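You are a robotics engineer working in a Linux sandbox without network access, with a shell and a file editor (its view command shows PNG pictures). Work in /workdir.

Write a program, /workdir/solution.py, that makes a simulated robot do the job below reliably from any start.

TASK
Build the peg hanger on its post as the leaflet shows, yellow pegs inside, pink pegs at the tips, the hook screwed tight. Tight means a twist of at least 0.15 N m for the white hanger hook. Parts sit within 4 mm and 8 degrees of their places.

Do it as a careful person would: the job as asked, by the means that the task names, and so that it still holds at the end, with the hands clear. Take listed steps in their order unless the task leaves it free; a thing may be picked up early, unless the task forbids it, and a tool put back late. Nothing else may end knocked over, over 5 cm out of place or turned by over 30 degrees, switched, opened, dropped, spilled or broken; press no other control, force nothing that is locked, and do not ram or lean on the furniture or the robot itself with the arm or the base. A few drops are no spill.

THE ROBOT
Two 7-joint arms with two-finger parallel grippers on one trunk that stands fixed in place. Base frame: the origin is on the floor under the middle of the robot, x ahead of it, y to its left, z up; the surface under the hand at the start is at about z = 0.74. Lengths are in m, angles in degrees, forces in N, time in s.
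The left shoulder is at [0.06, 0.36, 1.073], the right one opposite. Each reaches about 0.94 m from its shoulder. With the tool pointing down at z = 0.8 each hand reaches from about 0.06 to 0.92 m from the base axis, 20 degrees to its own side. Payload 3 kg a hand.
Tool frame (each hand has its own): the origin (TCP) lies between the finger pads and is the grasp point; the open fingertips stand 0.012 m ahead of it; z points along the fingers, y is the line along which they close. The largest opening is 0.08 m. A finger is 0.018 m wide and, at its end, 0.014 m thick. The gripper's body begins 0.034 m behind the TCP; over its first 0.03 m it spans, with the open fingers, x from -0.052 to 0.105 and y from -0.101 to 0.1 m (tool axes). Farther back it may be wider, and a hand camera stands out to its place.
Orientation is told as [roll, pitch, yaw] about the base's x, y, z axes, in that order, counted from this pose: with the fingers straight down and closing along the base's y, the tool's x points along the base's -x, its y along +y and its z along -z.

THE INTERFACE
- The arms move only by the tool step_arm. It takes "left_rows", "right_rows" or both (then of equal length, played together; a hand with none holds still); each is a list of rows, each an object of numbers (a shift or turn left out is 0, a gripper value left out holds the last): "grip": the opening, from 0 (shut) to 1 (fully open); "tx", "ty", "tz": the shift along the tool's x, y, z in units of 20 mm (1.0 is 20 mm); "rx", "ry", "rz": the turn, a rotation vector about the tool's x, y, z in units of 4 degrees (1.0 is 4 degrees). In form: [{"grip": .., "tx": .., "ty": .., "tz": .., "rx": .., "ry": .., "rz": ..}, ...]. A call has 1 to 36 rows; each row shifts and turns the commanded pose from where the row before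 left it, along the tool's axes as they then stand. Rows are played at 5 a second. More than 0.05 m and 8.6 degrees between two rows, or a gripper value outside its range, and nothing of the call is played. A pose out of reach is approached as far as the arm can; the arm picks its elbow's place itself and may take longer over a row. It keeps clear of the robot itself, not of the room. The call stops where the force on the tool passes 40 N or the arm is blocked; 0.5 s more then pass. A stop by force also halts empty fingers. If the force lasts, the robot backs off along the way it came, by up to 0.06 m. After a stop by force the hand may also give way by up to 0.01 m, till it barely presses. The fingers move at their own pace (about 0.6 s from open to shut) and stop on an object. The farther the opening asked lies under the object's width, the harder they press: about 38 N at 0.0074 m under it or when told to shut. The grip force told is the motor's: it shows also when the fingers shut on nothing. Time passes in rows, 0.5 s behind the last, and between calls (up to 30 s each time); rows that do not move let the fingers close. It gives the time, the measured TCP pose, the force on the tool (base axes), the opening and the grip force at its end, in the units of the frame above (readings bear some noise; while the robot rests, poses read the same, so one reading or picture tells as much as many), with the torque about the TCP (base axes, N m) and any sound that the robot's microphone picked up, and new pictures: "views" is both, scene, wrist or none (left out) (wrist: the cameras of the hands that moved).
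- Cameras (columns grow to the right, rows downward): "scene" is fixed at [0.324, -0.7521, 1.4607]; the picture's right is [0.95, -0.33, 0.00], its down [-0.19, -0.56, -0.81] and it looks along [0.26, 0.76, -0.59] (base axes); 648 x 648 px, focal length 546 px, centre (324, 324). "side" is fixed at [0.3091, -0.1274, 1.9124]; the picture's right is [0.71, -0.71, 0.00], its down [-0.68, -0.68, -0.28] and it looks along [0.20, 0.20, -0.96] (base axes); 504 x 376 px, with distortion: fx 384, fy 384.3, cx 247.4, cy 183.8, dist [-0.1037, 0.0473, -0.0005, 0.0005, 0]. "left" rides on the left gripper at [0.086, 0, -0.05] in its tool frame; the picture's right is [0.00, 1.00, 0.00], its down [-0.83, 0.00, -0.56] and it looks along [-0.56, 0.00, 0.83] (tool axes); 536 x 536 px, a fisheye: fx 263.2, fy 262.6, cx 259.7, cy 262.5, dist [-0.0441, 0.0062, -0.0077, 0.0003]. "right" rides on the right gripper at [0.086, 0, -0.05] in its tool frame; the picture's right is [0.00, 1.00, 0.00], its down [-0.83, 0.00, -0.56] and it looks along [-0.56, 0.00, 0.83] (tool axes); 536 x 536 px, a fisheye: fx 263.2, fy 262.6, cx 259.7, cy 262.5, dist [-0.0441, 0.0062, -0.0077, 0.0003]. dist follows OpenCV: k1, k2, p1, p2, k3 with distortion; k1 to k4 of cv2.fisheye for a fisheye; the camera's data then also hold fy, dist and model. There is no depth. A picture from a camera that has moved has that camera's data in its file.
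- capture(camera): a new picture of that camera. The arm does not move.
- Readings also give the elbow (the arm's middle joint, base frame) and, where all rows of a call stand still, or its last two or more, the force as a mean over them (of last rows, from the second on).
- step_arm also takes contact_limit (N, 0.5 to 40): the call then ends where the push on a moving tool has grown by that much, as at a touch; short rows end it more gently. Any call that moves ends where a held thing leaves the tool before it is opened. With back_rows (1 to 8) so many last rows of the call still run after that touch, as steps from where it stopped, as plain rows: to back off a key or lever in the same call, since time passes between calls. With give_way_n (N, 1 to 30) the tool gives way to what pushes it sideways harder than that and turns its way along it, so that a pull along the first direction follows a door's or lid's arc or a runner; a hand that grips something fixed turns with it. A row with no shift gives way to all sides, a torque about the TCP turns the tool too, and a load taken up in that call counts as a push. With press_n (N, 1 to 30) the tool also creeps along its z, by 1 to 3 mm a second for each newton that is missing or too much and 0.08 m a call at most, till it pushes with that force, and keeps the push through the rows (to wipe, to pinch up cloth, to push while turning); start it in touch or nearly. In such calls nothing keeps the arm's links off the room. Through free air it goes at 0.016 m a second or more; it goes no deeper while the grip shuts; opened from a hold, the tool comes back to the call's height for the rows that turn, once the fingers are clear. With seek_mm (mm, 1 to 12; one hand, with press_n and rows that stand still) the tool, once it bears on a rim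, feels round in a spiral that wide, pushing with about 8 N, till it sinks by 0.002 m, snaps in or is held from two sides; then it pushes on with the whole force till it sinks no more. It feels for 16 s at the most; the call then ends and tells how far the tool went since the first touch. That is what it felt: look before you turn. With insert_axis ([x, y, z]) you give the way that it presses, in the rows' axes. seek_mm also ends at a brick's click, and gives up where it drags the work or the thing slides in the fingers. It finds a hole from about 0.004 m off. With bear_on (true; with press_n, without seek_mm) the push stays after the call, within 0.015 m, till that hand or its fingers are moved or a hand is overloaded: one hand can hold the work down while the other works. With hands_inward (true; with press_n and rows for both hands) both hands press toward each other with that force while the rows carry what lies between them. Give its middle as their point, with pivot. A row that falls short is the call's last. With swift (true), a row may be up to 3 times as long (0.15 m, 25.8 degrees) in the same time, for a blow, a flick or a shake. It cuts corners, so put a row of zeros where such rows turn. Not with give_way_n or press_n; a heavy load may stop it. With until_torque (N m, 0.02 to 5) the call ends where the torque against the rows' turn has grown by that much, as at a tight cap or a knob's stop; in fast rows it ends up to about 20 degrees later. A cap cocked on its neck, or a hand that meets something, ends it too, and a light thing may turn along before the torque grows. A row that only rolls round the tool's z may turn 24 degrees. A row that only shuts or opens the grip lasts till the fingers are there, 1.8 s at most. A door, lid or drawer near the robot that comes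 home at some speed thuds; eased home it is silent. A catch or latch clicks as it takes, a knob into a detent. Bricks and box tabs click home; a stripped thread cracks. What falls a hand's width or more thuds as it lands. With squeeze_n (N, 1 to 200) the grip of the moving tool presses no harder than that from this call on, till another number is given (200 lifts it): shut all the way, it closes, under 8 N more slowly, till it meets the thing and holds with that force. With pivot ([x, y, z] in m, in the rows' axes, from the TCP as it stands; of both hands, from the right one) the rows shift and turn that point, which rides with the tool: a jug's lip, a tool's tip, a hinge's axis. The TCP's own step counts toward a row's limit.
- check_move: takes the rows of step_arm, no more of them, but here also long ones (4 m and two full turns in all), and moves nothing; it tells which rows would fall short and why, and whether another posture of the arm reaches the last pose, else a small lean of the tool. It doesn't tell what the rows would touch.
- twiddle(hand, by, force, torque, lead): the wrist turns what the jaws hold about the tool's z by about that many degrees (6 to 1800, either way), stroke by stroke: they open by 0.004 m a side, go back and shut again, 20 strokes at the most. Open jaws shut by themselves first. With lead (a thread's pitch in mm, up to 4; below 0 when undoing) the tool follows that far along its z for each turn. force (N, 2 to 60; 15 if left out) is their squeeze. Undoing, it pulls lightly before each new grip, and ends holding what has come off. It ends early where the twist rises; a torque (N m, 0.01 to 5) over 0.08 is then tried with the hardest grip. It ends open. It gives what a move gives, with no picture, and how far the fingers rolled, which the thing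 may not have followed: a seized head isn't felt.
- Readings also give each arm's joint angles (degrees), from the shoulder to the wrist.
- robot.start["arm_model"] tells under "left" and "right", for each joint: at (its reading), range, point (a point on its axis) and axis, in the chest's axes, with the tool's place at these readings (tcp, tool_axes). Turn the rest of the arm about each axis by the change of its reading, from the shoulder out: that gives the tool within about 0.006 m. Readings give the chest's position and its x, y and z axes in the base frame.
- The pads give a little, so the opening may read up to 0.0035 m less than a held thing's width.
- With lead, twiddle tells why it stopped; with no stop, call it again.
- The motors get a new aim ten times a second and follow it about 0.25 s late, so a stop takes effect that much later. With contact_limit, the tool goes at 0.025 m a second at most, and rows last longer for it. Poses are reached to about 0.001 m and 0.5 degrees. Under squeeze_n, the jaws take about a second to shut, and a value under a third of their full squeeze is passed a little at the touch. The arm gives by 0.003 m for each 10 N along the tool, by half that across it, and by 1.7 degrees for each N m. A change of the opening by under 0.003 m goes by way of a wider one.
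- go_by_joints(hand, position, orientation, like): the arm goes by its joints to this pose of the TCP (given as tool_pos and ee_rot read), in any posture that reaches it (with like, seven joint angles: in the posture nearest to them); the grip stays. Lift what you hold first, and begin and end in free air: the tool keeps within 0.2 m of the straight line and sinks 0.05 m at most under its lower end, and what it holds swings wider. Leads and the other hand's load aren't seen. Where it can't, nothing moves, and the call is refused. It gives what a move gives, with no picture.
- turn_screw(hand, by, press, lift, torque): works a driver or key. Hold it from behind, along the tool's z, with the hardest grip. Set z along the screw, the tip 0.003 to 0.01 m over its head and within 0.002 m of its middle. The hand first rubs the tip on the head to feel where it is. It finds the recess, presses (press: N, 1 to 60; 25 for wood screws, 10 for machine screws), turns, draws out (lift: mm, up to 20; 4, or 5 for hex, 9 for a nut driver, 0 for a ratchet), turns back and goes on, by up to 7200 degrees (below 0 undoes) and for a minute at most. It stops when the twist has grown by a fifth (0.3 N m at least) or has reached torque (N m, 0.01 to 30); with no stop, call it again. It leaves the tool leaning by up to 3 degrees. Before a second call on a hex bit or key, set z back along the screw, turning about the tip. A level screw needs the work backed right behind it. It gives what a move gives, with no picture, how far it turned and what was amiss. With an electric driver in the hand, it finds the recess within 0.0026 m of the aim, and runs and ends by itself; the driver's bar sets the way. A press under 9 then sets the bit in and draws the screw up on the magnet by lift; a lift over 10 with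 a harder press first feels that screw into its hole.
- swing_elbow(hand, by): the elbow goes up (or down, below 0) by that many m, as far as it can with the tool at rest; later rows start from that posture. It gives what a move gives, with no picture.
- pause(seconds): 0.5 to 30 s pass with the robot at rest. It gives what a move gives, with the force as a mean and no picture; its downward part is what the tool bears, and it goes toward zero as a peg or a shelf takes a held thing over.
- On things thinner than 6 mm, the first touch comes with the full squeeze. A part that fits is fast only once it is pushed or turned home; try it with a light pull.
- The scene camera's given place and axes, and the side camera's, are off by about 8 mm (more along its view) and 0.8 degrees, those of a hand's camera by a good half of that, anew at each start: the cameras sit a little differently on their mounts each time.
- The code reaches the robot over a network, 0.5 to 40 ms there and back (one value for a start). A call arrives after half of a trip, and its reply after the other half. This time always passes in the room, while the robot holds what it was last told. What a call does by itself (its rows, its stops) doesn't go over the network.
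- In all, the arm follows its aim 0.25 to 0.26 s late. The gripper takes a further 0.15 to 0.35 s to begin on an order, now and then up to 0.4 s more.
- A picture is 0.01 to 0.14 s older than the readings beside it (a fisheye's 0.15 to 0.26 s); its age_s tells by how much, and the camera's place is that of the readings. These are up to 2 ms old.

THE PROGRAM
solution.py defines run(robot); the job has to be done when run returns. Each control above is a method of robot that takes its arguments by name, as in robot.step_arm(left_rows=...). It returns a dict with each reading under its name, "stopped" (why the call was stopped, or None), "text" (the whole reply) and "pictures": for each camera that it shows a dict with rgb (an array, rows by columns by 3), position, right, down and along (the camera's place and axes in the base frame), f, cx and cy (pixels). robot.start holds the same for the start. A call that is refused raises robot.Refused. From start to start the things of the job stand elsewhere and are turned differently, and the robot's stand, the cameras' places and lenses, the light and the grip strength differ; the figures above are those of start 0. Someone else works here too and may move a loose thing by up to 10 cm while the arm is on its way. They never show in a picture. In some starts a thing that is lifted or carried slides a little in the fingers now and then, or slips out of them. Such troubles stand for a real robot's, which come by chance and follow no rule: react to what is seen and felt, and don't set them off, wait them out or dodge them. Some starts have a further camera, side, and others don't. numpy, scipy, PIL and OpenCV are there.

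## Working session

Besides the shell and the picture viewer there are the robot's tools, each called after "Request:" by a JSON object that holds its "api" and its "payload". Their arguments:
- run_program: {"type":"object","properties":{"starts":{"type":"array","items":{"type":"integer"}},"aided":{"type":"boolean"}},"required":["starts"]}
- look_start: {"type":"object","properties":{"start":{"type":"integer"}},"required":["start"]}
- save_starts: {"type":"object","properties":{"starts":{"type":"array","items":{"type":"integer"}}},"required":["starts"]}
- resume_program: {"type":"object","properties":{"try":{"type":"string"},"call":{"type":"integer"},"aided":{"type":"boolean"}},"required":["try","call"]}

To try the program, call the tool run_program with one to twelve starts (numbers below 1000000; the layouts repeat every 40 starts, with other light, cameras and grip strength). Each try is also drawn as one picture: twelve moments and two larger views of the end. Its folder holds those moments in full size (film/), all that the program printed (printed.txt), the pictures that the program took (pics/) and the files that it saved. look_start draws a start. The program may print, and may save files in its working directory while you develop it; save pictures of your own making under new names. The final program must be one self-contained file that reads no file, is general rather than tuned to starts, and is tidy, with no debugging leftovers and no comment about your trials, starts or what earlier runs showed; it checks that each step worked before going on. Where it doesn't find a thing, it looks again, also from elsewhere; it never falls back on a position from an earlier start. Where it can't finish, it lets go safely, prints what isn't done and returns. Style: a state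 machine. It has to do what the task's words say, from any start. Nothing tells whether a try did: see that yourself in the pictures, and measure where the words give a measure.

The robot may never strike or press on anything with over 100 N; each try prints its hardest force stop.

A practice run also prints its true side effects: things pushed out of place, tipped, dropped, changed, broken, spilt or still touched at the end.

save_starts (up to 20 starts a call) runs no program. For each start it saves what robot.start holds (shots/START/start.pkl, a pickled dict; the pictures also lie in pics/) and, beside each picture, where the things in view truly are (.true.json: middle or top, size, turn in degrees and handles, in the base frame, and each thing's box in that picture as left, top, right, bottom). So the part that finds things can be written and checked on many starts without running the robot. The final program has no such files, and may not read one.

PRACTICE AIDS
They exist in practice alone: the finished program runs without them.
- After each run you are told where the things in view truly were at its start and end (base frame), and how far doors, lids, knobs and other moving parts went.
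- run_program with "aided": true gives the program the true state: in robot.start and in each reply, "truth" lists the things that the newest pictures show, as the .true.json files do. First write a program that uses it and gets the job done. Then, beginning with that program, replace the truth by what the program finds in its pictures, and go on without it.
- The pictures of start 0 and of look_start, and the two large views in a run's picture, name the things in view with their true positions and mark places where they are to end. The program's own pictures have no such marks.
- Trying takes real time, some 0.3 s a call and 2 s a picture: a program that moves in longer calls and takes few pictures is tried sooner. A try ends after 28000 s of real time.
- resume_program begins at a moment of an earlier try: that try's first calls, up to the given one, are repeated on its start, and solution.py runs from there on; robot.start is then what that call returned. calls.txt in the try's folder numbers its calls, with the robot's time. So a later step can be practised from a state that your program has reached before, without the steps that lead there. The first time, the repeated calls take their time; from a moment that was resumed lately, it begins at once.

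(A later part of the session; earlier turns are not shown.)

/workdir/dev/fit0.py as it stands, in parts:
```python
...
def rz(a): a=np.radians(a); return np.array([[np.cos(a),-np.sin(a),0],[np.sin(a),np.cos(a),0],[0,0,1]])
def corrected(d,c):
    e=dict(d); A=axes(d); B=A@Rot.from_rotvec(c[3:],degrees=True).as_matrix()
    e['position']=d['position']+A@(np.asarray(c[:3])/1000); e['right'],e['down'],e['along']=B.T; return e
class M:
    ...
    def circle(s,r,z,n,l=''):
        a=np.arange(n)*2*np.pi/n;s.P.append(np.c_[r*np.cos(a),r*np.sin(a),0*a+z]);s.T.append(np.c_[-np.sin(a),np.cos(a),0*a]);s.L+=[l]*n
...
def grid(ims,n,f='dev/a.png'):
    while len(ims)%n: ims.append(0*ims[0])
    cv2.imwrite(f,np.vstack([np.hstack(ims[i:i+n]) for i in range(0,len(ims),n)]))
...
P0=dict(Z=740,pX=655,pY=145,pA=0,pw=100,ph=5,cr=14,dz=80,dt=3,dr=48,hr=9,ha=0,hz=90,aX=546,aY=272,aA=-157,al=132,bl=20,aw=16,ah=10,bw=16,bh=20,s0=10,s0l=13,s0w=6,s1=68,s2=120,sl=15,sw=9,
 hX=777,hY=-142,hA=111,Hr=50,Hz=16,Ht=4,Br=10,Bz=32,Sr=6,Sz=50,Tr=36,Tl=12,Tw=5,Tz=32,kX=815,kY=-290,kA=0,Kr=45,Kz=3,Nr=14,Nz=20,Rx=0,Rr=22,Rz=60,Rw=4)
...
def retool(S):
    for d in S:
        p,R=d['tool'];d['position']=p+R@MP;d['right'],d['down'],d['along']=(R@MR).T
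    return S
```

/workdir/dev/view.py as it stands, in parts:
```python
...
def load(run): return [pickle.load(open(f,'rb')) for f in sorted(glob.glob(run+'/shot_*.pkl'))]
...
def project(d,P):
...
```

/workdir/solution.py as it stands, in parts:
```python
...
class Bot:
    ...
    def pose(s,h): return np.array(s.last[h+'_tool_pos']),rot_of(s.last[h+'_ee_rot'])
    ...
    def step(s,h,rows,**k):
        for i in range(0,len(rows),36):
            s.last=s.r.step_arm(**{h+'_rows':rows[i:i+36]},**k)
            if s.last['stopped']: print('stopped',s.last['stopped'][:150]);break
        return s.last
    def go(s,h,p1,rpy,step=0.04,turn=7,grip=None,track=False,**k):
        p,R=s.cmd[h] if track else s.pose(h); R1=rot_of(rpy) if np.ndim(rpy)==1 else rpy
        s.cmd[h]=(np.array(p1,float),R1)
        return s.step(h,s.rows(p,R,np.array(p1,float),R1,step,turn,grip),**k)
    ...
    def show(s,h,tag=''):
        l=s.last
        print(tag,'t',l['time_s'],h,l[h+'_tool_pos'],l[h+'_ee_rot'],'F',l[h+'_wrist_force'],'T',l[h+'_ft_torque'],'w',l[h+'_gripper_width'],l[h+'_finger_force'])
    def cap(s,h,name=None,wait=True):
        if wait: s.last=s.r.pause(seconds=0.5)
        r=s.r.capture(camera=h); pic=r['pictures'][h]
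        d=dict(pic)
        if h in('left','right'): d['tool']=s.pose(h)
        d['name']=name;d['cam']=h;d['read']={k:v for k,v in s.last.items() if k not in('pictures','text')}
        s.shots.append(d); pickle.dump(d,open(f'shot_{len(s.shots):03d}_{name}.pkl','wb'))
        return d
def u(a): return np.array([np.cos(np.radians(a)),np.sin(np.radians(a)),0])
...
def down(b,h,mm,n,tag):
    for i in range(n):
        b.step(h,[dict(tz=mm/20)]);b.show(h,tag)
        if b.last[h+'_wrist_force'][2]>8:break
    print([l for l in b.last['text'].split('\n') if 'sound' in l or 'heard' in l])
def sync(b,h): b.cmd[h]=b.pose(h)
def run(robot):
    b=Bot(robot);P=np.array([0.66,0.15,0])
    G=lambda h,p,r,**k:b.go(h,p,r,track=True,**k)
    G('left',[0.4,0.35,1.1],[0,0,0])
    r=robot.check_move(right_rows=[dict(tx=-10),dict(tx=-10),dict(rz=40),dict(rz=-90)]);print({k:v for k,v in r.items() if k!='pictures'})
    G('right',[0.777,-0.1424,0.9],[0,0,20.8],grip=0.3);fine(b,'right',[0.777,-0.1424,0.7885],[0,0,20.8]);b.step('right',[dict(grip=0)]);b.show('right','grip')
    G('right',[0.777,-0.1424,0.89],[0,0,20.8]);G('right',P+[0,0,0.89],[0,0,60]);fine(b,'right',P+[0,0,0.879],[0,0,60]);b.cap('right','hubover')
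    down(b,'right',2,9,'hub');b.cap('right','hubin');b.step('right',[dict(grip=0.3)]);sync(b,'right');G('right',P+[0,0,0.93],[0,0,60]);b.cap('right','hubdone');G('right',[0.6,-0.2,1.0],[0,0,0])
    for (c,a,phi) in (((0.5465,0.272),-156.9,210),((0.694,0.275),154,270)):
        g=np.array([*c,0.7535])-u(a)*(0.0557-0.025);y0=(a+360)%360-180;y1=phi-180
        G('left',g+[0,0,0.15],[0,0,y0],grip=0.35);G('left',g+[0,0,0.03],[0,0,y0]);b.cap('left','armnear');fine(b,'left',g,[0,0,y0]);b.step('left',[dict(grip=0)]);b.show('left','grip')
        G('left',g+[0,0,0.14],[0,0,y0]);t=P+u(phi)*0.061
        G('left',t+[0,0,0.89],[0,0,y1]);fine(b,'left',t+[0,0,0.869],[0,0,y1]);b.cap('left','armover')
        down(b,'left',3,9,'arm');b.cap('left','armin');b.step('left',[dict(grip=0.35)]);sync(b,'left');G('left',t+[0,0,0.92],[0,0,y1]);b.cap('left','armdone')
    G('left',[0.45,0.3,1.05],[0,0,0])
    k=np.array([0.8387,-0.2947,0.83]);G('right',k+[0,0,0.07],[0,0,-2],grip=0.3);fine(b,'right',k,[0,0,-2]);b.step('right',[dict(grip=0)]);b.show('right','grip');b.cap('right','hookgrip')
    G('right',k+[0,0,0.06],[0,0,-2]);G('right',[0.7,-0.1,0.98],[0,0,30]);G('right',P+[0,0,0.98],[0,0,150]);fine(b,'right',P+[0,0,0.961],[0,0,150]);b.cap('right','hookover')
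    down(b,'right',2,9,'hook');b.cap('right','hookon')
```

Request:
{"api": "run_program", "payload": {"starts": [0]}}

```text
start 0: the program ran to its end; ended at 115 s after 120 calls; force stops 2, the hardest at 42 N; side effects: hanger hook is still touched; picture: runs/007_start0/film.png
truly, at the start (base frame, m): white hanger hub middle [0.777, -0.142, 0.765], turned 111.0 degrees; blue hanger arm middle [0.546, 0.272, 0.75], turned -157.0 degrees; yellow hanger peg middle [0.513, -0.053, 0.778], turned -86.0 degrees; pink hanger peg middle [0.516, -0.103, 0.778], turned -86.0 degrees; blue hanger arm middle [0.422, 0.221, 0.75], turned 61.0 degrees; yellow hanger peg middle [0.565, -0.149, 0.778], turned -86.0 degrees; pink hanger peg middle [0.559, -0.05, 0.778], turned -86.0 degrees; blue hanger arm middle [0.488, 0.482, 0.75], turned -90.0 degrees; yellow hanger peg middle [0.519, -0.152, 0.778], turned -86.0 degrees; pink hanger peg middle [0.562, -0.1, 0.778], turned -86.0 degrees; blue hanger arm middle [0.694, 0.275, 0.75], turned 154.0 degrees; yellow hanger peg middle [0.608, -0.097, 0.778], turned -86.0 degrees; pink hanger peg middle [0.605, -0.047, 0.778], turned -86.0 degrees; blue hanger arm middle [0.602, 0.428, 0.75], turned -107.0 degrees; yellow hanger peg middle [0.611, -0.147, 0.778], turned -86.0 degrees; pink hanger peg middle [0.657, -0.144, 0.778], turned -86.0 degrees
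truly, at the end (base frame, m): white hanger hub middle [0.66, 0.15, 0.843], turned 149.0 degrees; blue hanger arm middle [0.58, 0.106, 0.844], turned -151.0 degrees; yellow hanger peg middle [0.513, -0.053, 0.778], turned -86.0 degrees; pink hanger peg middle [0.516, -0.103, 0.778], turned -86.0 degrees; blue hanger arm middle [0.422, 0.221, 0.75], turned 61.0 degrees; yellow hanger peg middle [0.565, -0.149, 0.778], turned -86.0 degrees; pink hanger peg middle [0.559, -0.05, 0.778], turned -86.0 degrees; blue hanger arm middle [0.488, 0.482, 0.75], turned -90.0 degrees; yellow hanger peg middle [0.519, -0.152, 0.778], turned -86.0 degrees; pink hanger peg middle [0.562, -0.1, 0.778], turned -86.0 degrees; blue hanger arm middle [0.694, 0.275, 0.75], turned 154.0 degrees; yellow hanger peg middle [0.608, -0.097, 0.778], turned -86.0 degrees; pink hanger peg middle [0.605, -0.047, 0.778], turned -86.0 degrees; blue hanger arm middle [0.602, 0.428, 0.75], turned -107.0 degrees; yellow hanger peg middle [0.611, -0.147, 0.778], turned -86.0 degrees; pink hanger peg middle [0.657, -0.144, 0.778], turned -86.0 degrees
8, 0.03] w 0.0152 38.0
[]
stopped stopped in row 3 (left hand): the force on the tool passed its limit at 42 N (the readings are from after the stop); the commanded pose is now the mea
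stopped stopped in row 1 (left hand): the force on the tool passed its limit at 40 N (the readings are from after the stop); the commanded pose is now the mea
fine [ 1.3  1.3 42.8]
grip t 64.8 left [0.7224, 0.263, 0.796] [-4.0, -1.4, -26.1] F [5.6, 3.6, 5.3] T [-0.55, 0.42, 0.31] w 0.0 28.5
fine [-0.3  0.9 49.6]
arm t 74.8 left [0.6598, 0.0893, 0.9158] [-0.3, 3.3, 88.8] F [0.4, 0.5, -0.5] T [0.06, 0.0, -0.02] w 0.0 28.8
arm t 75.6 left [0.6606, 0.0887, 0.9132] [-0.3, 3.3, 88.8] F [-0.7, -0.1, 0.5] T [0.03, -0.04, 0.04] w 0.0 28.4
arm t 76.3 left [0.6605, 0.0885, 0.9098] [-0.3, 3.3, 88.8] F [-0.7, 0.1, -0.5] T [-0.01, -0.01, 0.02] w 0.0 28.9
arm t 77.1 left [0.6601, 0.0887, 0.9066] [-0.3, 3.3, 88.8] F [0.0, -0.1, 0.7] T [0.01, 0.06, -0.01] w 0.0 29.1
arm t 77.8 left [0.6605, 0.0884, 0.9031] [-0.3, 3.3, 88.8] F [0.6, 0.3, -0.4] T [0.03, -0.02, -0.04] w 0.0 29.0
arm t 78.5 left [0.6605, 0.0885, 0.9001] [-0.3, 3.3, 88.8] F [-0.1, 0.0, -0.2] T [0.03, 0.01, 0.0] w 0.0 28.9
arm t 79.3 left [0.6604, 0.0884, 0.8977] [-0.3, 3.3, 88.8] F [0.4, -0.1, -0.5] T [-0.04, 0.03, -0.01] w 0.0 29.1
arm t 80.0 left [0.6605, 0.0881, 0.8943] [-0.3, 3.3, 88.8] F [-0.4, -0.6, -0.3] T [0.0, -0.01, -0.05] w 0.0 29.5
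arm t 80.8 left [0.6607, 0.0883, 0.8913] [-0.3, 3.3, 88.8] F [-0.4, 0.6, 0.3] T [-0.02, 0.04, -0.01] w 0.0 29.1
[]
fine [ 0.4  0.2 -5.2]
grip t 96.4 right [0.8389, -0.295, 0.8247] [0.0, 0.0, -2.0] F [-0.5, 0.9, 1.7] T [-0.02, -0.01, 0.03] w 0.0085 38.1
fine [ 0.  -0.2 -4.8]
hook t 109.3 right [0.66, 0.15, 0.9546] [0.1, -0.3, 150.1] F [0.9, 0.7, -0.7] T [0.02, 0.01, -0.03] w 0.0085 38.3
hook t 110.0 right [0.6602, 0.15, 0.9521] [0.2, -0.3, 150.1] F [-0.1, -0.2, -0.3] T [0.03, 0.0, -0.02] w 0.0085 38.0
hook t 110.8 right [0.6598, 0.1504, 0.95] [0.1, -0.2, 150.1] F [-1.4, 0.9, -0.2] T [-0.02, -0.05, 0.02] w 0.0085 38.2
hook t 111.5 right [0.6598, 0.1505, 0.9499] [0.1, -0.2, 150.1] F [-1.2, -1.0, 3.3] T [0.0, -0.03, -0.01] w 0.0085 38.2
hook t 112.3 right [0.6597, 0.1505, 0.9499] [0.1, -0.1, 150.0] F [-2.2, -0.2, 4.6] T [0.0, -0.06, -0.05] w 0.0085 37.9
hook t 113.0 right [0.6595, 0.1505, 0.9498] [0.0, -0.1, 150.1] F [-1.8, -1.1, 6.8] T [-0.04, -0.05, 0.02] w 0.0085 38.0
hook t 113.8 right [0.6596, 0.1506, 0.9498] [-0.1, -0.1, 150.1] F [-2.7, -2.8, 10.9] T [-0.03, -0.02, 0.03] w 0.0085 37.8
[]
```

```bash
cd /workdir; d=$(ls -d runs/*start0 | tail -1); echo $d; head -n 40 $d/printed.txt | cut -c1-900; tail -2 $d/calls.txt
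```

```text
runs/007_start0
{'stopped': None, 'text': 'right hand would fall short: row 1, 2, 3, 4 (row 1: the arm is stretched; short by 0.008 m and 0.0 degrees; no clear posture reaches the last pose from here)', 'right hand would fall short': 'row 1, 2, 3, 4 (row 1: the arm is stretched; short by 0.008 m and 0.0 degrees; no clear posture reaches the last pose from here)'}
fine [-0.3 -0.7 -0.4]
grip t 8.9 right [0.7768, -0.1429, 0.7882] [-0.1, 0.1, 21.0] F [0.3, 1.2, -0.3] T [-0.05, -0.03, 0.01] w 0.0104 37.7
fine [ 0.7  0.3 -0.3]
hub t 17.2 right [0.6607, 0.1504, 0.877] [0.0, -0.1, 60.0] F [-1.0, 0.4, -1.1] T [0.01, 0.01, -0.02] w 0.0104 38.1
hub t 17.9 right [0.6604, 0.1503, 0.8763] [0.0, 0.0, 60.0] F [-0.3, -1.0, 1.6] T [-0.07, 0.06, 0.02] w 0.0104 38.2
hub t 18.8 right [0.6603, 0.1504, 0.8724] [-0.1, 0.0, 60.0] F [-0.4, -0.2, -2.0] T [0.0, 0.0, 0.0] w 0.0104 38.5
hub t 19.5 right [0.6602, 0.1503, 0.8711] [0.0, -0.1, 60.0] F [-0.2, -0.7, -1.3] T [-0.01, -0.05, -0.02] w 0.0104 38.6
hub t 20.2 right [0.66, 0.1504, 0.8692] [0.0, 0.2, 60.0] F [-1.5, -3.1, -2.0] T [-0.09, 0.07, 0.01] w 0.0104 38.0
hub t 21.0 right [0.6602, 0.1506, 0.8671] [0.0, -0.1, 60.0] F [0.7, -1.1, -0.6] T [-0.06, 0.02, 0.0] w 0.0104 38.0
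hub t 21.7 right [0.6604, 0.1504, 0.8665] [0.0, 0.1, 60.0] F [-2.6, -3.8, 1.3] T [-0.04, 0.06, 0.07] w 0.0104 38.3
hub t 22.5 right [0.6603, 0.1502, 0.8662] [0.0, -0.2, 60.0] F [-3.4, -3.5, 3.3] T [0.06, 0.07, 0.02] w 0.0104 37.7
hub t 23.2 right [0.6603, 0.1502, 0.8662] [0.0, -0.2, 60.0] F [-6.5, -7.0, 6.9] T [0.01, 0.02, 0.01] w 0.0104 38.2
[]
fine [-0.2  0.4  0.3]
grip t 39.9 left [0.5746, 0.2844, 0.7538] [0.0, 0.2, 23.0] F [0.3, 0.8, -0.5] T [-0.01, 0.01, 0.02] w 0.0152 37.4
fine [-0.1  0.1  0.4]
arm t 46.1 left [0.607, 0.1196, 0.866] [0.1, 0.0, 30.0] F [-0.2, 0.4, 0.1] T [-0.03, -0.01, -0.02] w 0.0152 37.8
arm t 46.8 left [0.6072, 0.1194, 0.8625] [0.0, 0.0, 30.0] F [-0.6, 0.2, -0.1] T [-0.04, -0.02, -0.01] w 0.0152 38.3
arm t 47.6 left [0.6073, 0.1191, 0.8605] [0.0, 0.0, 30.0] F [0.4, -0.3, -0.3] T [0.0, 0.02, -0.01] w 0.0152 38.0
arm t 48.3 left [0.6073, 0.1195, 0.8577] [0.0, 0.0, 30.0] F [0.0, 0.0, -1.6] T [0.02, 0.01, -0.03] w 0.0152 37.4
arm t 49.0 left [0.6073, 0.1195, 0.8536] [0.1, 0.0, 30.0] F [0.4, 0.2, -0.4] T [0.02, 0.0, -0.01] w 0.0152 37.6
arm t 49.8 left [0.6072, 0.1194, 0.8511] [0.1, 0.0, 30.0] F [0.0, 0.7, -1.2] T [0.0, 0.04, -0.04] w 0.0152 37.5
arm t 50.5 left [0.6075, 0.1196, 0.8495] [0.0, -0.1, 30.1] F [-1.4, 0.7, 2.9] T [0.03, -0.01, 0.01] w 0.0152 38.0
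arm t 51.3 left [0.608, 0.1194, 0.8494] [-0.1, -0.3, 30.1] F [-2.1, 1.6, 8.1] T [0.08, -0.08, 0.03] w 0.0152 38.0
[]
stopped stopped in row 3 (left hand): the force on the tool passed its limit at 42 N (the readings are from after the stop); the commanded pose is now the mea
stopped stopped in row 1 (left hand): the force on the tool passed its limit at 40 N (the readings are from after the stop); the commanded pose is now the mea
fine [ 1.3  1.3 42.8]
grip t 64.8 left [0.7224, 0.263, 0.796] [-4.0, -1.4, -26.1] F [5.6, 3.6, 5.3] T [-0.55, 0.42, 0.31] w 0.0 28.5
fine [-0.3  0.9 49.6]
arm t 74.8 left [0.6598, 0.0893, 0.9158] [-0.3, 3.3, 88.8] F [0.4, 0.5, -0.5] T [0.06, 0.0, -0.02] w 0.0 28.8
arm t 75.6 left [0.6606, 0.0887, 0.9132] [-0.3, 3.3, 88.8] F [-0.7, -0.1, 0.5] T [0.03, -0.04, 0.04] w 0.0 28.4
arm t 76.3 left [0.6605, 0.0885, 0.9098] [-0.3, 3.3, 88.8] F [-0.7, 0.1, -0.5] T [-0.01, -0.01, 0.02] w 0.0 28.9
arm t 77.1 left [0.6601, 0.0887, 0.9066] [-0.3, 3.3, 88.8] F [0.0, -0.1, 0.7] T [0.01, 0.06, -0.01] w 0.0 29.1
arm t 77.8 left [0.6605, 0.0884, 0.9031] [-0.3, 3.3, 88.8] F [0.6, 0.3, -0.4] T [0.03, -0.02, -0.04] w 0.0 29.0
arm t 78.5 left [0.6605, 0.0885, 0.9001] [-0.3, 3.3, 88.8] F [-0.1, 0.0, -0.2] T [0.03, 0.01, 0.0] w 0.0 28.9
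arm t 79.3 left [0.6604, 0.0884, 0.8977] [-0.3, 3.3, 88.8] F [0.4, -0.1, -0.5] T [-0.04, 0.03, -0.01] w 0.0 29.1
arm t 80.0 left [0.6605, 0.0881, 0.8943] [-0.3, 3.3, 88.8] F [-0.4, -0.6, -0.3] T [0.0, -0.01, -0.05] w 0.0 29.5
arm t 80.8 left [0.6607, 0.0883, 0.8913] [-0.3, 3.3, 88.8] F [-0.4, 0.6, 0.3] T [-0.02, 0.04, -0.01] w 0.0 29.1
119 114.8 s pause
120 114.8 s capture
```

```bash
cd /workdir; python3 - <<'EOF'
s=open('solution.py').read();s=s[:s.index('def run')]
s+='''
def run(robot):
    b=Bot(robot);P=np.array([0.66,0.15,0]);h='right'
    G=lambda h,p,r,**k:b.go(h,p,r,track=True,**k)
    b.step(h,[dict(tz=-0.2)]);b.show(h)
    done=False
    for k in range(9):
        for j in range(2):
            b.step(h,[dict(rz=3.75)]*6,press_n=3,until_torque=0.25);b.show(h,f'turn{k}')
            if b.last['stopped']: done=True;print(b.last['text']);break
        if done:break
        b.step(h,[dict(grip=0.35)]);p=b.pose(h)[0];b.step(h,[dict(tz=-0.5)]*3);b.step(h,[dict(rz=-5.625)]*8);b.step(h,[dict(tz=0.5)]*3);b.step(h,[dict(grip=0)]);b.show(h,'regrip')
    b.cap(h,'tight')
    for i in range(4):
        b.step(h,[dict(rz=0.25),{},{}]);b.show(h,'more')
        if abs(b.last['right_ft_torque'][2])>0.3:break
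    b.step(h,[dict(grip=0.35)]);b.step(h,[dict(tz=-1)]*3);b.cap(h,'tight');b.go(h,[0.6,-0.1,1.0],[0,0,60]);b.cap(h,'tight')
    b.go(h,[0.565,-0.149,0.9],[0,0,94],grip=0.35);b.cap(h,'rack');b.go(h,[0.565,-0.149,0.83],[0,0,94]);b.go(h,[0.565,-0.149,0.816],[0,0,94]);b.step(h,[dict(grip=0)]);b.show(h,'peg')
    b.go(h,[0.565,-0.149,0.9],[0,0,94]);b.cap(h,'peg');b.go(h,[0.5,-0.05,1.05],[0,0,0]);b.cap(h,'peg')
    b.go('left',[0.45,0.25,1.0],[0,0,-90]);b.go('left',[0.5,0.05,1.06],[0,-55,-90]);b.cap('left','look');b.go(h,[0.5,-0.07,1.05],[0,0,-30]);b.cap('left','look');b.go('left',[0.45,0.3,1.1],[0,0,-90]);b.go('left',[0.4,0.35,1.1],[0,0,0])
    t=P+u(210)*0.096
    b.go(h,t+[0,0,0.93],[0,0,30]);b.go(h,t+[0,0,0.912],[0,0,30]);b.go(h,t+[0,0,0.910],[0,0,30]);b.cap(h,'pegover');down(b,h,5,14,'peg');b.cap(h,'pegin')
    b.step(h,[dict(tz=-0.25)]);b.show(h,'pull');b.step(h,[dict(tz=-0.25)]);b.show(h,'pull');b.step(h,[dict(tz=0.3)]);b.step(h,[dict(grip=0.35)]);b.step(h,[dict(tz=-1)]*3);b.cap(h,'pegdone')
'''
open('solution.py','w').write(s)
EOF
```

```text
(no output)
```

Request:
{"api": "resume_program", "payload": {"try": "runs/007_start0", "call": 119}}

```text
start 0: the program ran to its end; ended at 263 s after 113 calls; force stops 2, the hardest at 42 N; side effects: none; picture: runs/008_start0/film.png
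truly, at the start (base frame, m): white hanger hub middle [0.777, -0.142, 0.765], turned 111.0 degrees; blue hanger arm middle [0.546, 0.272, 0.75], turned -157.0 degrees; yellow hanger peg middle [0.513, -0.053, 0.778], turned -86.0 degrees; pink hanger peg middle [0.516, -0.103, 0.778], turned -86.0 degrees; blue hanger arm middle [0.422, 0.221, 0.75], turned 61.0 degrees; yellow hanger peg middle [0.565, -0.149, 0.778], turned -86.0 degrees; pink hanger peg middle [0.559, -0.05, 0.778], turned -86.0 degrees; blue hanger arm middle [0.488, 0.482, 0.75], turned -90.0 degrees; yellow hanger peg middle [0.519, -0.152, 0.778], turned -86.0 degrees; pink hanger peg middle [0.562, -0.1, 0.778], turned -86.0 degrees; blue hanger arm middle [0.694, 0.275, 0.75], turned 154.0 degrees; yellow hanger peg middle [0.608, -0.097, 0.778], turned -86.0 degrees; pink hanger peg middle [0.605, -0.047, 0.778], turned -86.0 degrees; blue hanger arm middle [0.602, 0.428, 0.75], turned -107.0 degrees; yellow hanger peg middle [0.611, -0.147, 0.778], turned -86.0 degrees; pink hanger peg middle [0.657, -0.144, 0.778], turned -86.0 degrees
truly, at the end (base frame, m): white hanger hub middle [0.66, 0.15, 0.843], turned 150.0 degrees; blue hanger arm middle [0.581, 0.104, 0.844], turned -150.0 degrees; yellow hanger peg middle [0.513, -0.053, 0.778], turned -86.0 degrees; pink hanger peg middle [0.516, -0.103, 0.778], turned -86.0 degrees; blue hanger arm middle [0.422, 0.221, 0.75], turned 61.0 degrees; yellow hanger peg middle [0.578, 0.102, 0.821], turned -150.0 degrees; pink hanger peg middle [0.559, -0.05, 0.778], turned -86.0 degrees; blue hanger arm middle [0.488, 0.482, 0.75], turned -90.0 degrees; yellow hanger peg middle [0.519, -0.152, 0.778], turned -86.0 degrees; pink hanger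 peg middle [0.562, -0.1, 0.778], turned -86.0 degrees; blue hanger arm middle [0.694, 0.275, 0.75], turned 154.0 degrees; yellow hanger peg middle [0.608, -0.097, 0.778], turned -86.0 degrees; pink hanger peg middle [0.605, -0.047, 0.778], turned -86.0 degrees; blue hanger arm middle [0.602, 0.428, 0.75], turned -107.0 degrees; yellow hanger peg middle [0.611, -0.147, 0.778], turned -86.0 degrees; pink hanger peg middle [0.657, -0.144, 0.778], turned -86.0 degrees
0.1498, 0.939] [-0.3, -0.1, -30.2] F [1.0, 0.2, 3.2] T [-0.03, 0.0, 0.01] w 0.008 37.9
regrip t 167.6 right [0.6591, 0.1503, 0.9366] [0.1, 0.0, 149.7] F [0.2, -0.7, -2.7] T [0.02, 0.0, 0.0] w 0.0 29.6
turn5 t 169.3 right [0.659, 0.1506, 0.9277] [0.3, 0.0, 59.9] F [1.0, 0.2, 0.9] T [0.01, 0.0, 0.04] w 0.0 29.7
turn5 t 171.0 right [0.6593, 0.1498, 0.9264] [0.1, 0.2, -30.5] F [-0.6, -0.6, 2.3] T [0.02, -0.02, 0.03] w 0.0 29.7
regrip t 178.7 right [0.6593, 0.1502, 0.9274] [0.1, 0.0, 149.9] F [0.0, -0.4, 2.6] T [0.01, 0.0, -0.02] w 0.0 30.2
turn6 t 180.6 right [0.6592, 0.1501, 0.9263] [0.2, -0.1, 59.5] F [0.1, -1.6, 2.5] T [0.02, -0.02, 0.0] w 0.0 28.9
turn6 t 182.3 right [0.6599, 0.151, 0.9258] [-0.2, 0.0, -30.7] F [-1.1, -1.4, 4.5] T [0.03, -0.02, 0.0] w 0.0 29.4
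regrip t 189.2 right [0.6595, 0.1511, 0.9273] [0.0, -0.2, 149.9] F [-0.7, -0.5, 2.9] T [0.01, 0.03, 0.02] w 0.0 29.5
turn7 t 190.9 right [0.659, 0.1507, 0.9267] [0.3, -0.2, 59.5] F [-2.2, -1.5, 2.1] T [-0.04, 0.02, 0.02] w 0.0 29.0
turn7 t 192.7 right [0.66, 0.1508, 0.926] [0.0, 0.2, -30.5] F [-0.1, -0.6, 2.5] T [0.02, -0.05, 0.02] w 0.0 29.1
regrip t 200.3 right [0.6603, 0.1503, 0.9263] [-0.1, -0.2, 149.8] F [0.8, -0.6, 3.9] T [-0.02, 0.03, 0.0] w 0.0 28.9
turn8 t 202.1 right [0.6593, 0.1501, 0.9261] [0.3, 0.2, 59.6] F [-0.2, -1.6, 1.5] T [-0.02, -0.01, 0.03] w 0.0 29.5
turn8 t 203.9 right [0.6597, 0.1505, 0.9261] [0.0, 0.1, -30.5] F [0.0, 0.0, 3.5] T [0.02, 0.0, 0.01] w 0.0 29.7
regrip t 210.7 right [0.6601, 0.1509, 0.9267] [0.1, -0.4, 150.1] F [0.8, -0.6, 4.9] T [0.0, 0.03, -0.01] w 0.0 29.3
more t 212.9 right [0.6598, 0.1508, 0.9267] [0.0, -0.3, 149.1] F [0.3, -0.3, 3.9] T [0.02, 0.07, -0.01] w 0.0 29.6
more t 214.0 right [0.66, 0.1506, 0.9266] [-0.1, -0.4, 147.8] F [0.8, -1.2, 2.5] T [0.01, 0.04, 0.02] w 0.0 29.4
more t 215.2 right [0.6597, 0.1505, 0.9266] [-0.2, -0.3, 146.9] F [1.9, -0.1, 3.7] T [0.03, -0.01, -0.04] w 0.0 29.4
more t 216.3 right [0.66, 0.1505, 0.9265] [0.2, -0.2, 145.9] F [0.2, -0.8, 2.9] T [-0.01, 0.01, 0.0] w 0.0 29.3
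peg t 229.5 right [0.5649, -0.1492, 0.8162] [0.0, -0.1, 94.1] F [-0.7, -0.1, -0.7] T [0.01, 0.01, 0.0] w 0.0131 37.5
peg t 256.2 right [0.5769, 0.1025, 0.9084] [0.2, 0.3, 29.9] F [-4.1, -2.7, 9.2] T [-0.11, 0.3, 0.0] w 0.0131 38.1
[]
pull t 258.0 right [0.5779, 0.1016, 0.909] [0.2, 0.0, 29.9] F [0.9, 0.1, 1.1] T [0.0, -0.03, -0.03] w 0.0131 37.7
pull t 258.8 right [0.5778, 0.1014, 0.9138] [0.1, 0.1, 29.9] F [-0.5, 0.3, -0.5] T [-0.01, -0.03, 0.01] w 0.0131 37.6
```

```bash
cd /workdir; d=$(ls -d runs/*start0* | tail -1); echo $d; grep -v "^left\|^chest\|joint" $d/printed.txt | head -n 34 | cut -c1-200
```

```text
runs/008_start0
 t 115.5 right [0.6597, 0.1504, 0.95] [0.0, -0.1, 150.1] F [-1.7, -2.2, 5.6] T [0.0, -0.05, 0.03] w 0.0085 37.8
turn0 t 117.3 right [0.6597, 0.1502, 0.9495] [0.0, -0.1, 59.9] F [1.3, 0.8, 2.2] T [0.12, -0.06, 0.04] w 0.0085 37.9
turn0 t 119.1 right [0.66, 0.1498, 0.9486] [0.0, 0.1, -30.3] F [2.9, -1.2, -0.6] T [0.02, -0.1, 0.03] w 0.0085 38.5
regrip t 126.0 right [0.6597, 0.1498, 0.9483] [0.1, -0.1, 149.8] F [-0.2, 0.3, 0.5] T [0.0, -0.01, 0.02] w 0.0083 37.3
turn1 t 127.8 right [0.6597, 0.1502, 0.9477] [0.0, -0.1, 59.7] F [2.5, -0.3, 4.2] T [0.07, -0.08, 0.02] w 0.0083 38.5
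turn1 t 129.5 right [0.66, 0.1501, 0.9469] [0.0, 0.1, -30.5] F [2.2, -1.0, 3.6] T [0.02, -0.08, -0.04] w 0.0083 37.9
regrip t 136.3 right [0.6591, 0.1504, 0.9455] [0.2, -0.1, 149.8] F [0.2, 0.5, -0.7] T [0.02, 0.02, -0.01] w 0.0084 37.9
turn2 t 138.0 right [0.6595, 0.1507, 0.945] [0.0, -0.3, 59.5] F [2.3, 2.4, 3.0] T [0.12, -0.1, -0.01] w 0.0084 37.3
turn2 t 139.8 right [0.6598, 0.1494, 0.9441] [0.0, 0.0, -30.7] F [3.1, -0.3, 2.5] T [-0.01, -0.06, 0.0] w 0.0084 38.3
regrip t 147.0 right [0.6587, 0.1502, 0.9431] [0.1, 0.0, 149.8] F [0.3, -0.4, -0.1] T [-0.03, 0.0, 0.01] w 0.008 37.4
turn3 t 148.7 right [0.6598, 0.1506, 0.9424] [0.0, -0.2, 59.6] F [3.1, 2.5, 3.1] T [0.09, -0.1, -0.04] w 0.008 37.9
turn3 t 150.5 right [0.6599, 0.1492, 0.9417] [0.3, 0.0, -30.3] F [3.2, 0.7, 2.0] T [0.0, -0.03, -0.04] w 0.008 37.6
regrip t 157.2 right [0.6588, 0.1493, 0.9406] [0.3, -0.4, 149.8] F [-0.1, 0.0, 0.2] T [-0.01, 0.03, -0.02] w 0.0081 38.3
turn4 t 158.9 right [0.6594, 0.1502, 0.9397] [0.3, -0.4, 59.7] F [2.0, 1.8, 1.9] T [0.14, -0.09, -0.02] w 0.008 38.0
turn4 t 160.7 right [0.6596, 0.1498, 0.939] [-0.3, -0.1, -30.2] F [1.0, 0.2, 3.2] T [-0.03, 0.0, 0.01] w 0.008 37.9
regrip t 167.6 right [0.6591, 0.1503, 0.9366] [0.1, 0.0, 149.7] F [0.2, -0.7, -2.7] T [0.02, 0.0, 0.0] w 0.0 29.6
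turn5 t 169.3 right [0.659, 0.1506, 0.9277] [0.3, 0.0, 59.9] F [1.0, 0.2, 0.9] T [0.01, 0.0, 0.04] w 0.0 29.7
turn5 t 171.0 right [0.6593, 0.1498, 0.9264] [0.1, 0.2, -30.5] F [-0.6, -0.6, 2.3] T [0.02, -0.02, 0.03] w 0.0 29.7
regrip t 178.7 right [0.6593, 0.1502, 0.9274] [0.1, 0.0, 149.9] F [0.0, -0.4, 2.6] T [0.01, 0.0, -0.02] w 0.0 30.2
turn6 t 180.6 right [0.6592, 0.1501, 0.9263] [0.2, -0.1, 59.5] F [0.1, -1.6, 2.5] T [0.02, -0.02, 0.0] w 0.0 28.9
turn6 t 182.3 right [0.6599, 0.151, 0.9258] [-0.2, 0.0, -30.7] F [-1.1, -1.4, 4.5] T [0.03, -0.02, 0.0] w 0.0 29.4
regrip t 189.2 right [0.6595, 0.1511, 0.9273] [0.0, -0.2, 149.9] F [-0.7, -0.5, 2.9] T [0.01, 0.03, 0.02] w 0.0 29.5
turn7 t 190.9 right [0.659, 0.1507, 0.9267] [0.3, -0.2, 59.5] F [-2.2, -1.5, 2.1] T [-0.04, 0.02, 0.02] w 0.0 29.0
turn7 t 192.7 right [0.66, 0.1508, 0.926] [0.0, 0.2, -30.5] F [-0.1, -0.6, 2.5] T [0.02, -0.05, 0.02] w 0.0 29.1
regrip t 200.3 right [0.6603, 0.1503, 0.9263] [-0.1, -0.2, 149.8] F [0.8, -0.6, 3.9] T [-0.02, 0.03, 0.0] w 0.0 28.9
turn8 t 202.1 right [0.6593, 0.1501, 0.9261] [0.3, 0.2, 59.6] F [-0.2, -1.6, 1.5] T [-0.02, -0.01, 0.03] w 0.0 29.5
turn8 t 203.9 right [0.6597, 0.1505, 0.9261] [0.0, 0.1, -30.5] F [0.0, 0.0, 3.5] T [0.02, 0.0, 0.01] w 0.0 29.7
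regrip t 210.7 right [0.6601, 0.1509, 0.9267] [0.1, -0.4, 150.1] F [0.8, -0.6, 4.9] T [0.0, 0.03, -0.01] w 0.0 29.3
more t 212.9 right [0.6598, 0.1508, 0.9267] [0.0, -0.3, 149.1] F [0.3, -0.3, 3.9] T [0.02, 0.07, -0.01] w 0.0 29.6
more t 214.0 right [0.66, 0.1506, 0.9266] [-0.1, -0.4, 147.8] F [0.8, -1.2, 2.5] T [0.01, 0.04, 0.02] w 0.0 29.4
more t 215.2 right [0.6597, 0.1505, 0.9266] [-0.2, -0.3, 146.9] F [1.9, -0.1, 3.7] T [0.03, -0.01, -0.04] w 0.0 29.4
more t 216.3 right [0.66, 0.1505, 0.9265] [0.2, -0.2, 145.9] F [0.2, -0.8, 2.9] T [-0.01, 0.01, 0.0] w 0.0 29.3
peg t 229.5 right [0.5649, -0.1492, 0.8162] [0.0, -0.1, 94.1] F [-0.7, -0.1, -0.7] T [0.01, 0.01, 0.0] w 0.0131 37.5
peg t 256.2 right [0.5769, 0.1025, 0.9084] [0.2, 0.3, 29.9] F [-4.1, -2.7, 9.2] T [-0.11, 0.3, 0.0] w 0.0131 38.1
```

```bash
cd /workdir; python3 -c "
import sys; sys.path.insert(0,'dev')
from fit0 import *
A=retool(load('runs/007_start0'));S=retool(load('runs/008_start0'));p=pickle.load(open('dev/p0.pkl','rb'))
print([(i,s['name']) for i,s in enumerate(A)],[(i,s['name']) for i,s in enumerate(S)])
c=lambda d:corrected(d,[p[d['cam'][0]+k] for k in 'xyzabc'])
def side(d,P0,u,v,half,res,k):
    n=int(round(2*half/res));a=(np.arange(n)-(n-1)/2)*res;uv=project(c(d),np.array(P0)+a[None,:,None]*np.array(u)+a[:,None,None]*np.array(v)).astype(np.float32)
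    im=cv2.remap(d['rgb'],uv[...,0],uv[...,1],cv2.INTER_CUBIC)[:,:,::-1].copy()
    for i in np.arange(-20,21):
        for j in np.arange(-20,21): cv2.circle(im,(int(round((n-1)/2+i*k/res)),int(round((n-1)/2+j*k/res))),1+1*(i==0 or j==0),(0,0,255),-1)
    return im
t=np.array(S[6]['read']['right_tool_pos'])
f=lambda d:cv2.resize(d['rgb'][::-1,::-1,::-1],(450,450),interpolation=cv2.INTER_AREA)
grid([side(S[6],t-[0,0,0.04],[-1,0,0],[0,0,-1],0.045,0.0002,0.005),side(S[3],[0.585,-0.098,0.803],-rz(4)[:,1],-rz(4)[:,0],0.1125,0.0005,0.01),f(S[2]),f(S[8]),f(A[0]),f(A[4]),f(A[6]),f(A[12])],4)
"
```

```text
[(0, 'hubover'), (1, 'hubin'), (2, 'hubdone'), (3, 'armnear'), (4, 'armover'), (5, 'armin'), (6, 'armdone'), (7, 'armnear'), (8, 'armover'), (9, 'armin'), (10, 'armdone'), (11, 'hookgrip'), (12, 'hookover'), (13, 'hookon')] [(0, 'tight'), (1, 'tight'), (2, 'tight'), (3, 'rack'), (4, 'peg'), (5, 'peg'), (6, 'look'), (7, 'look'), (8, 'pegover'), (9, 'pegin'), (10, 'pegdone')]
```

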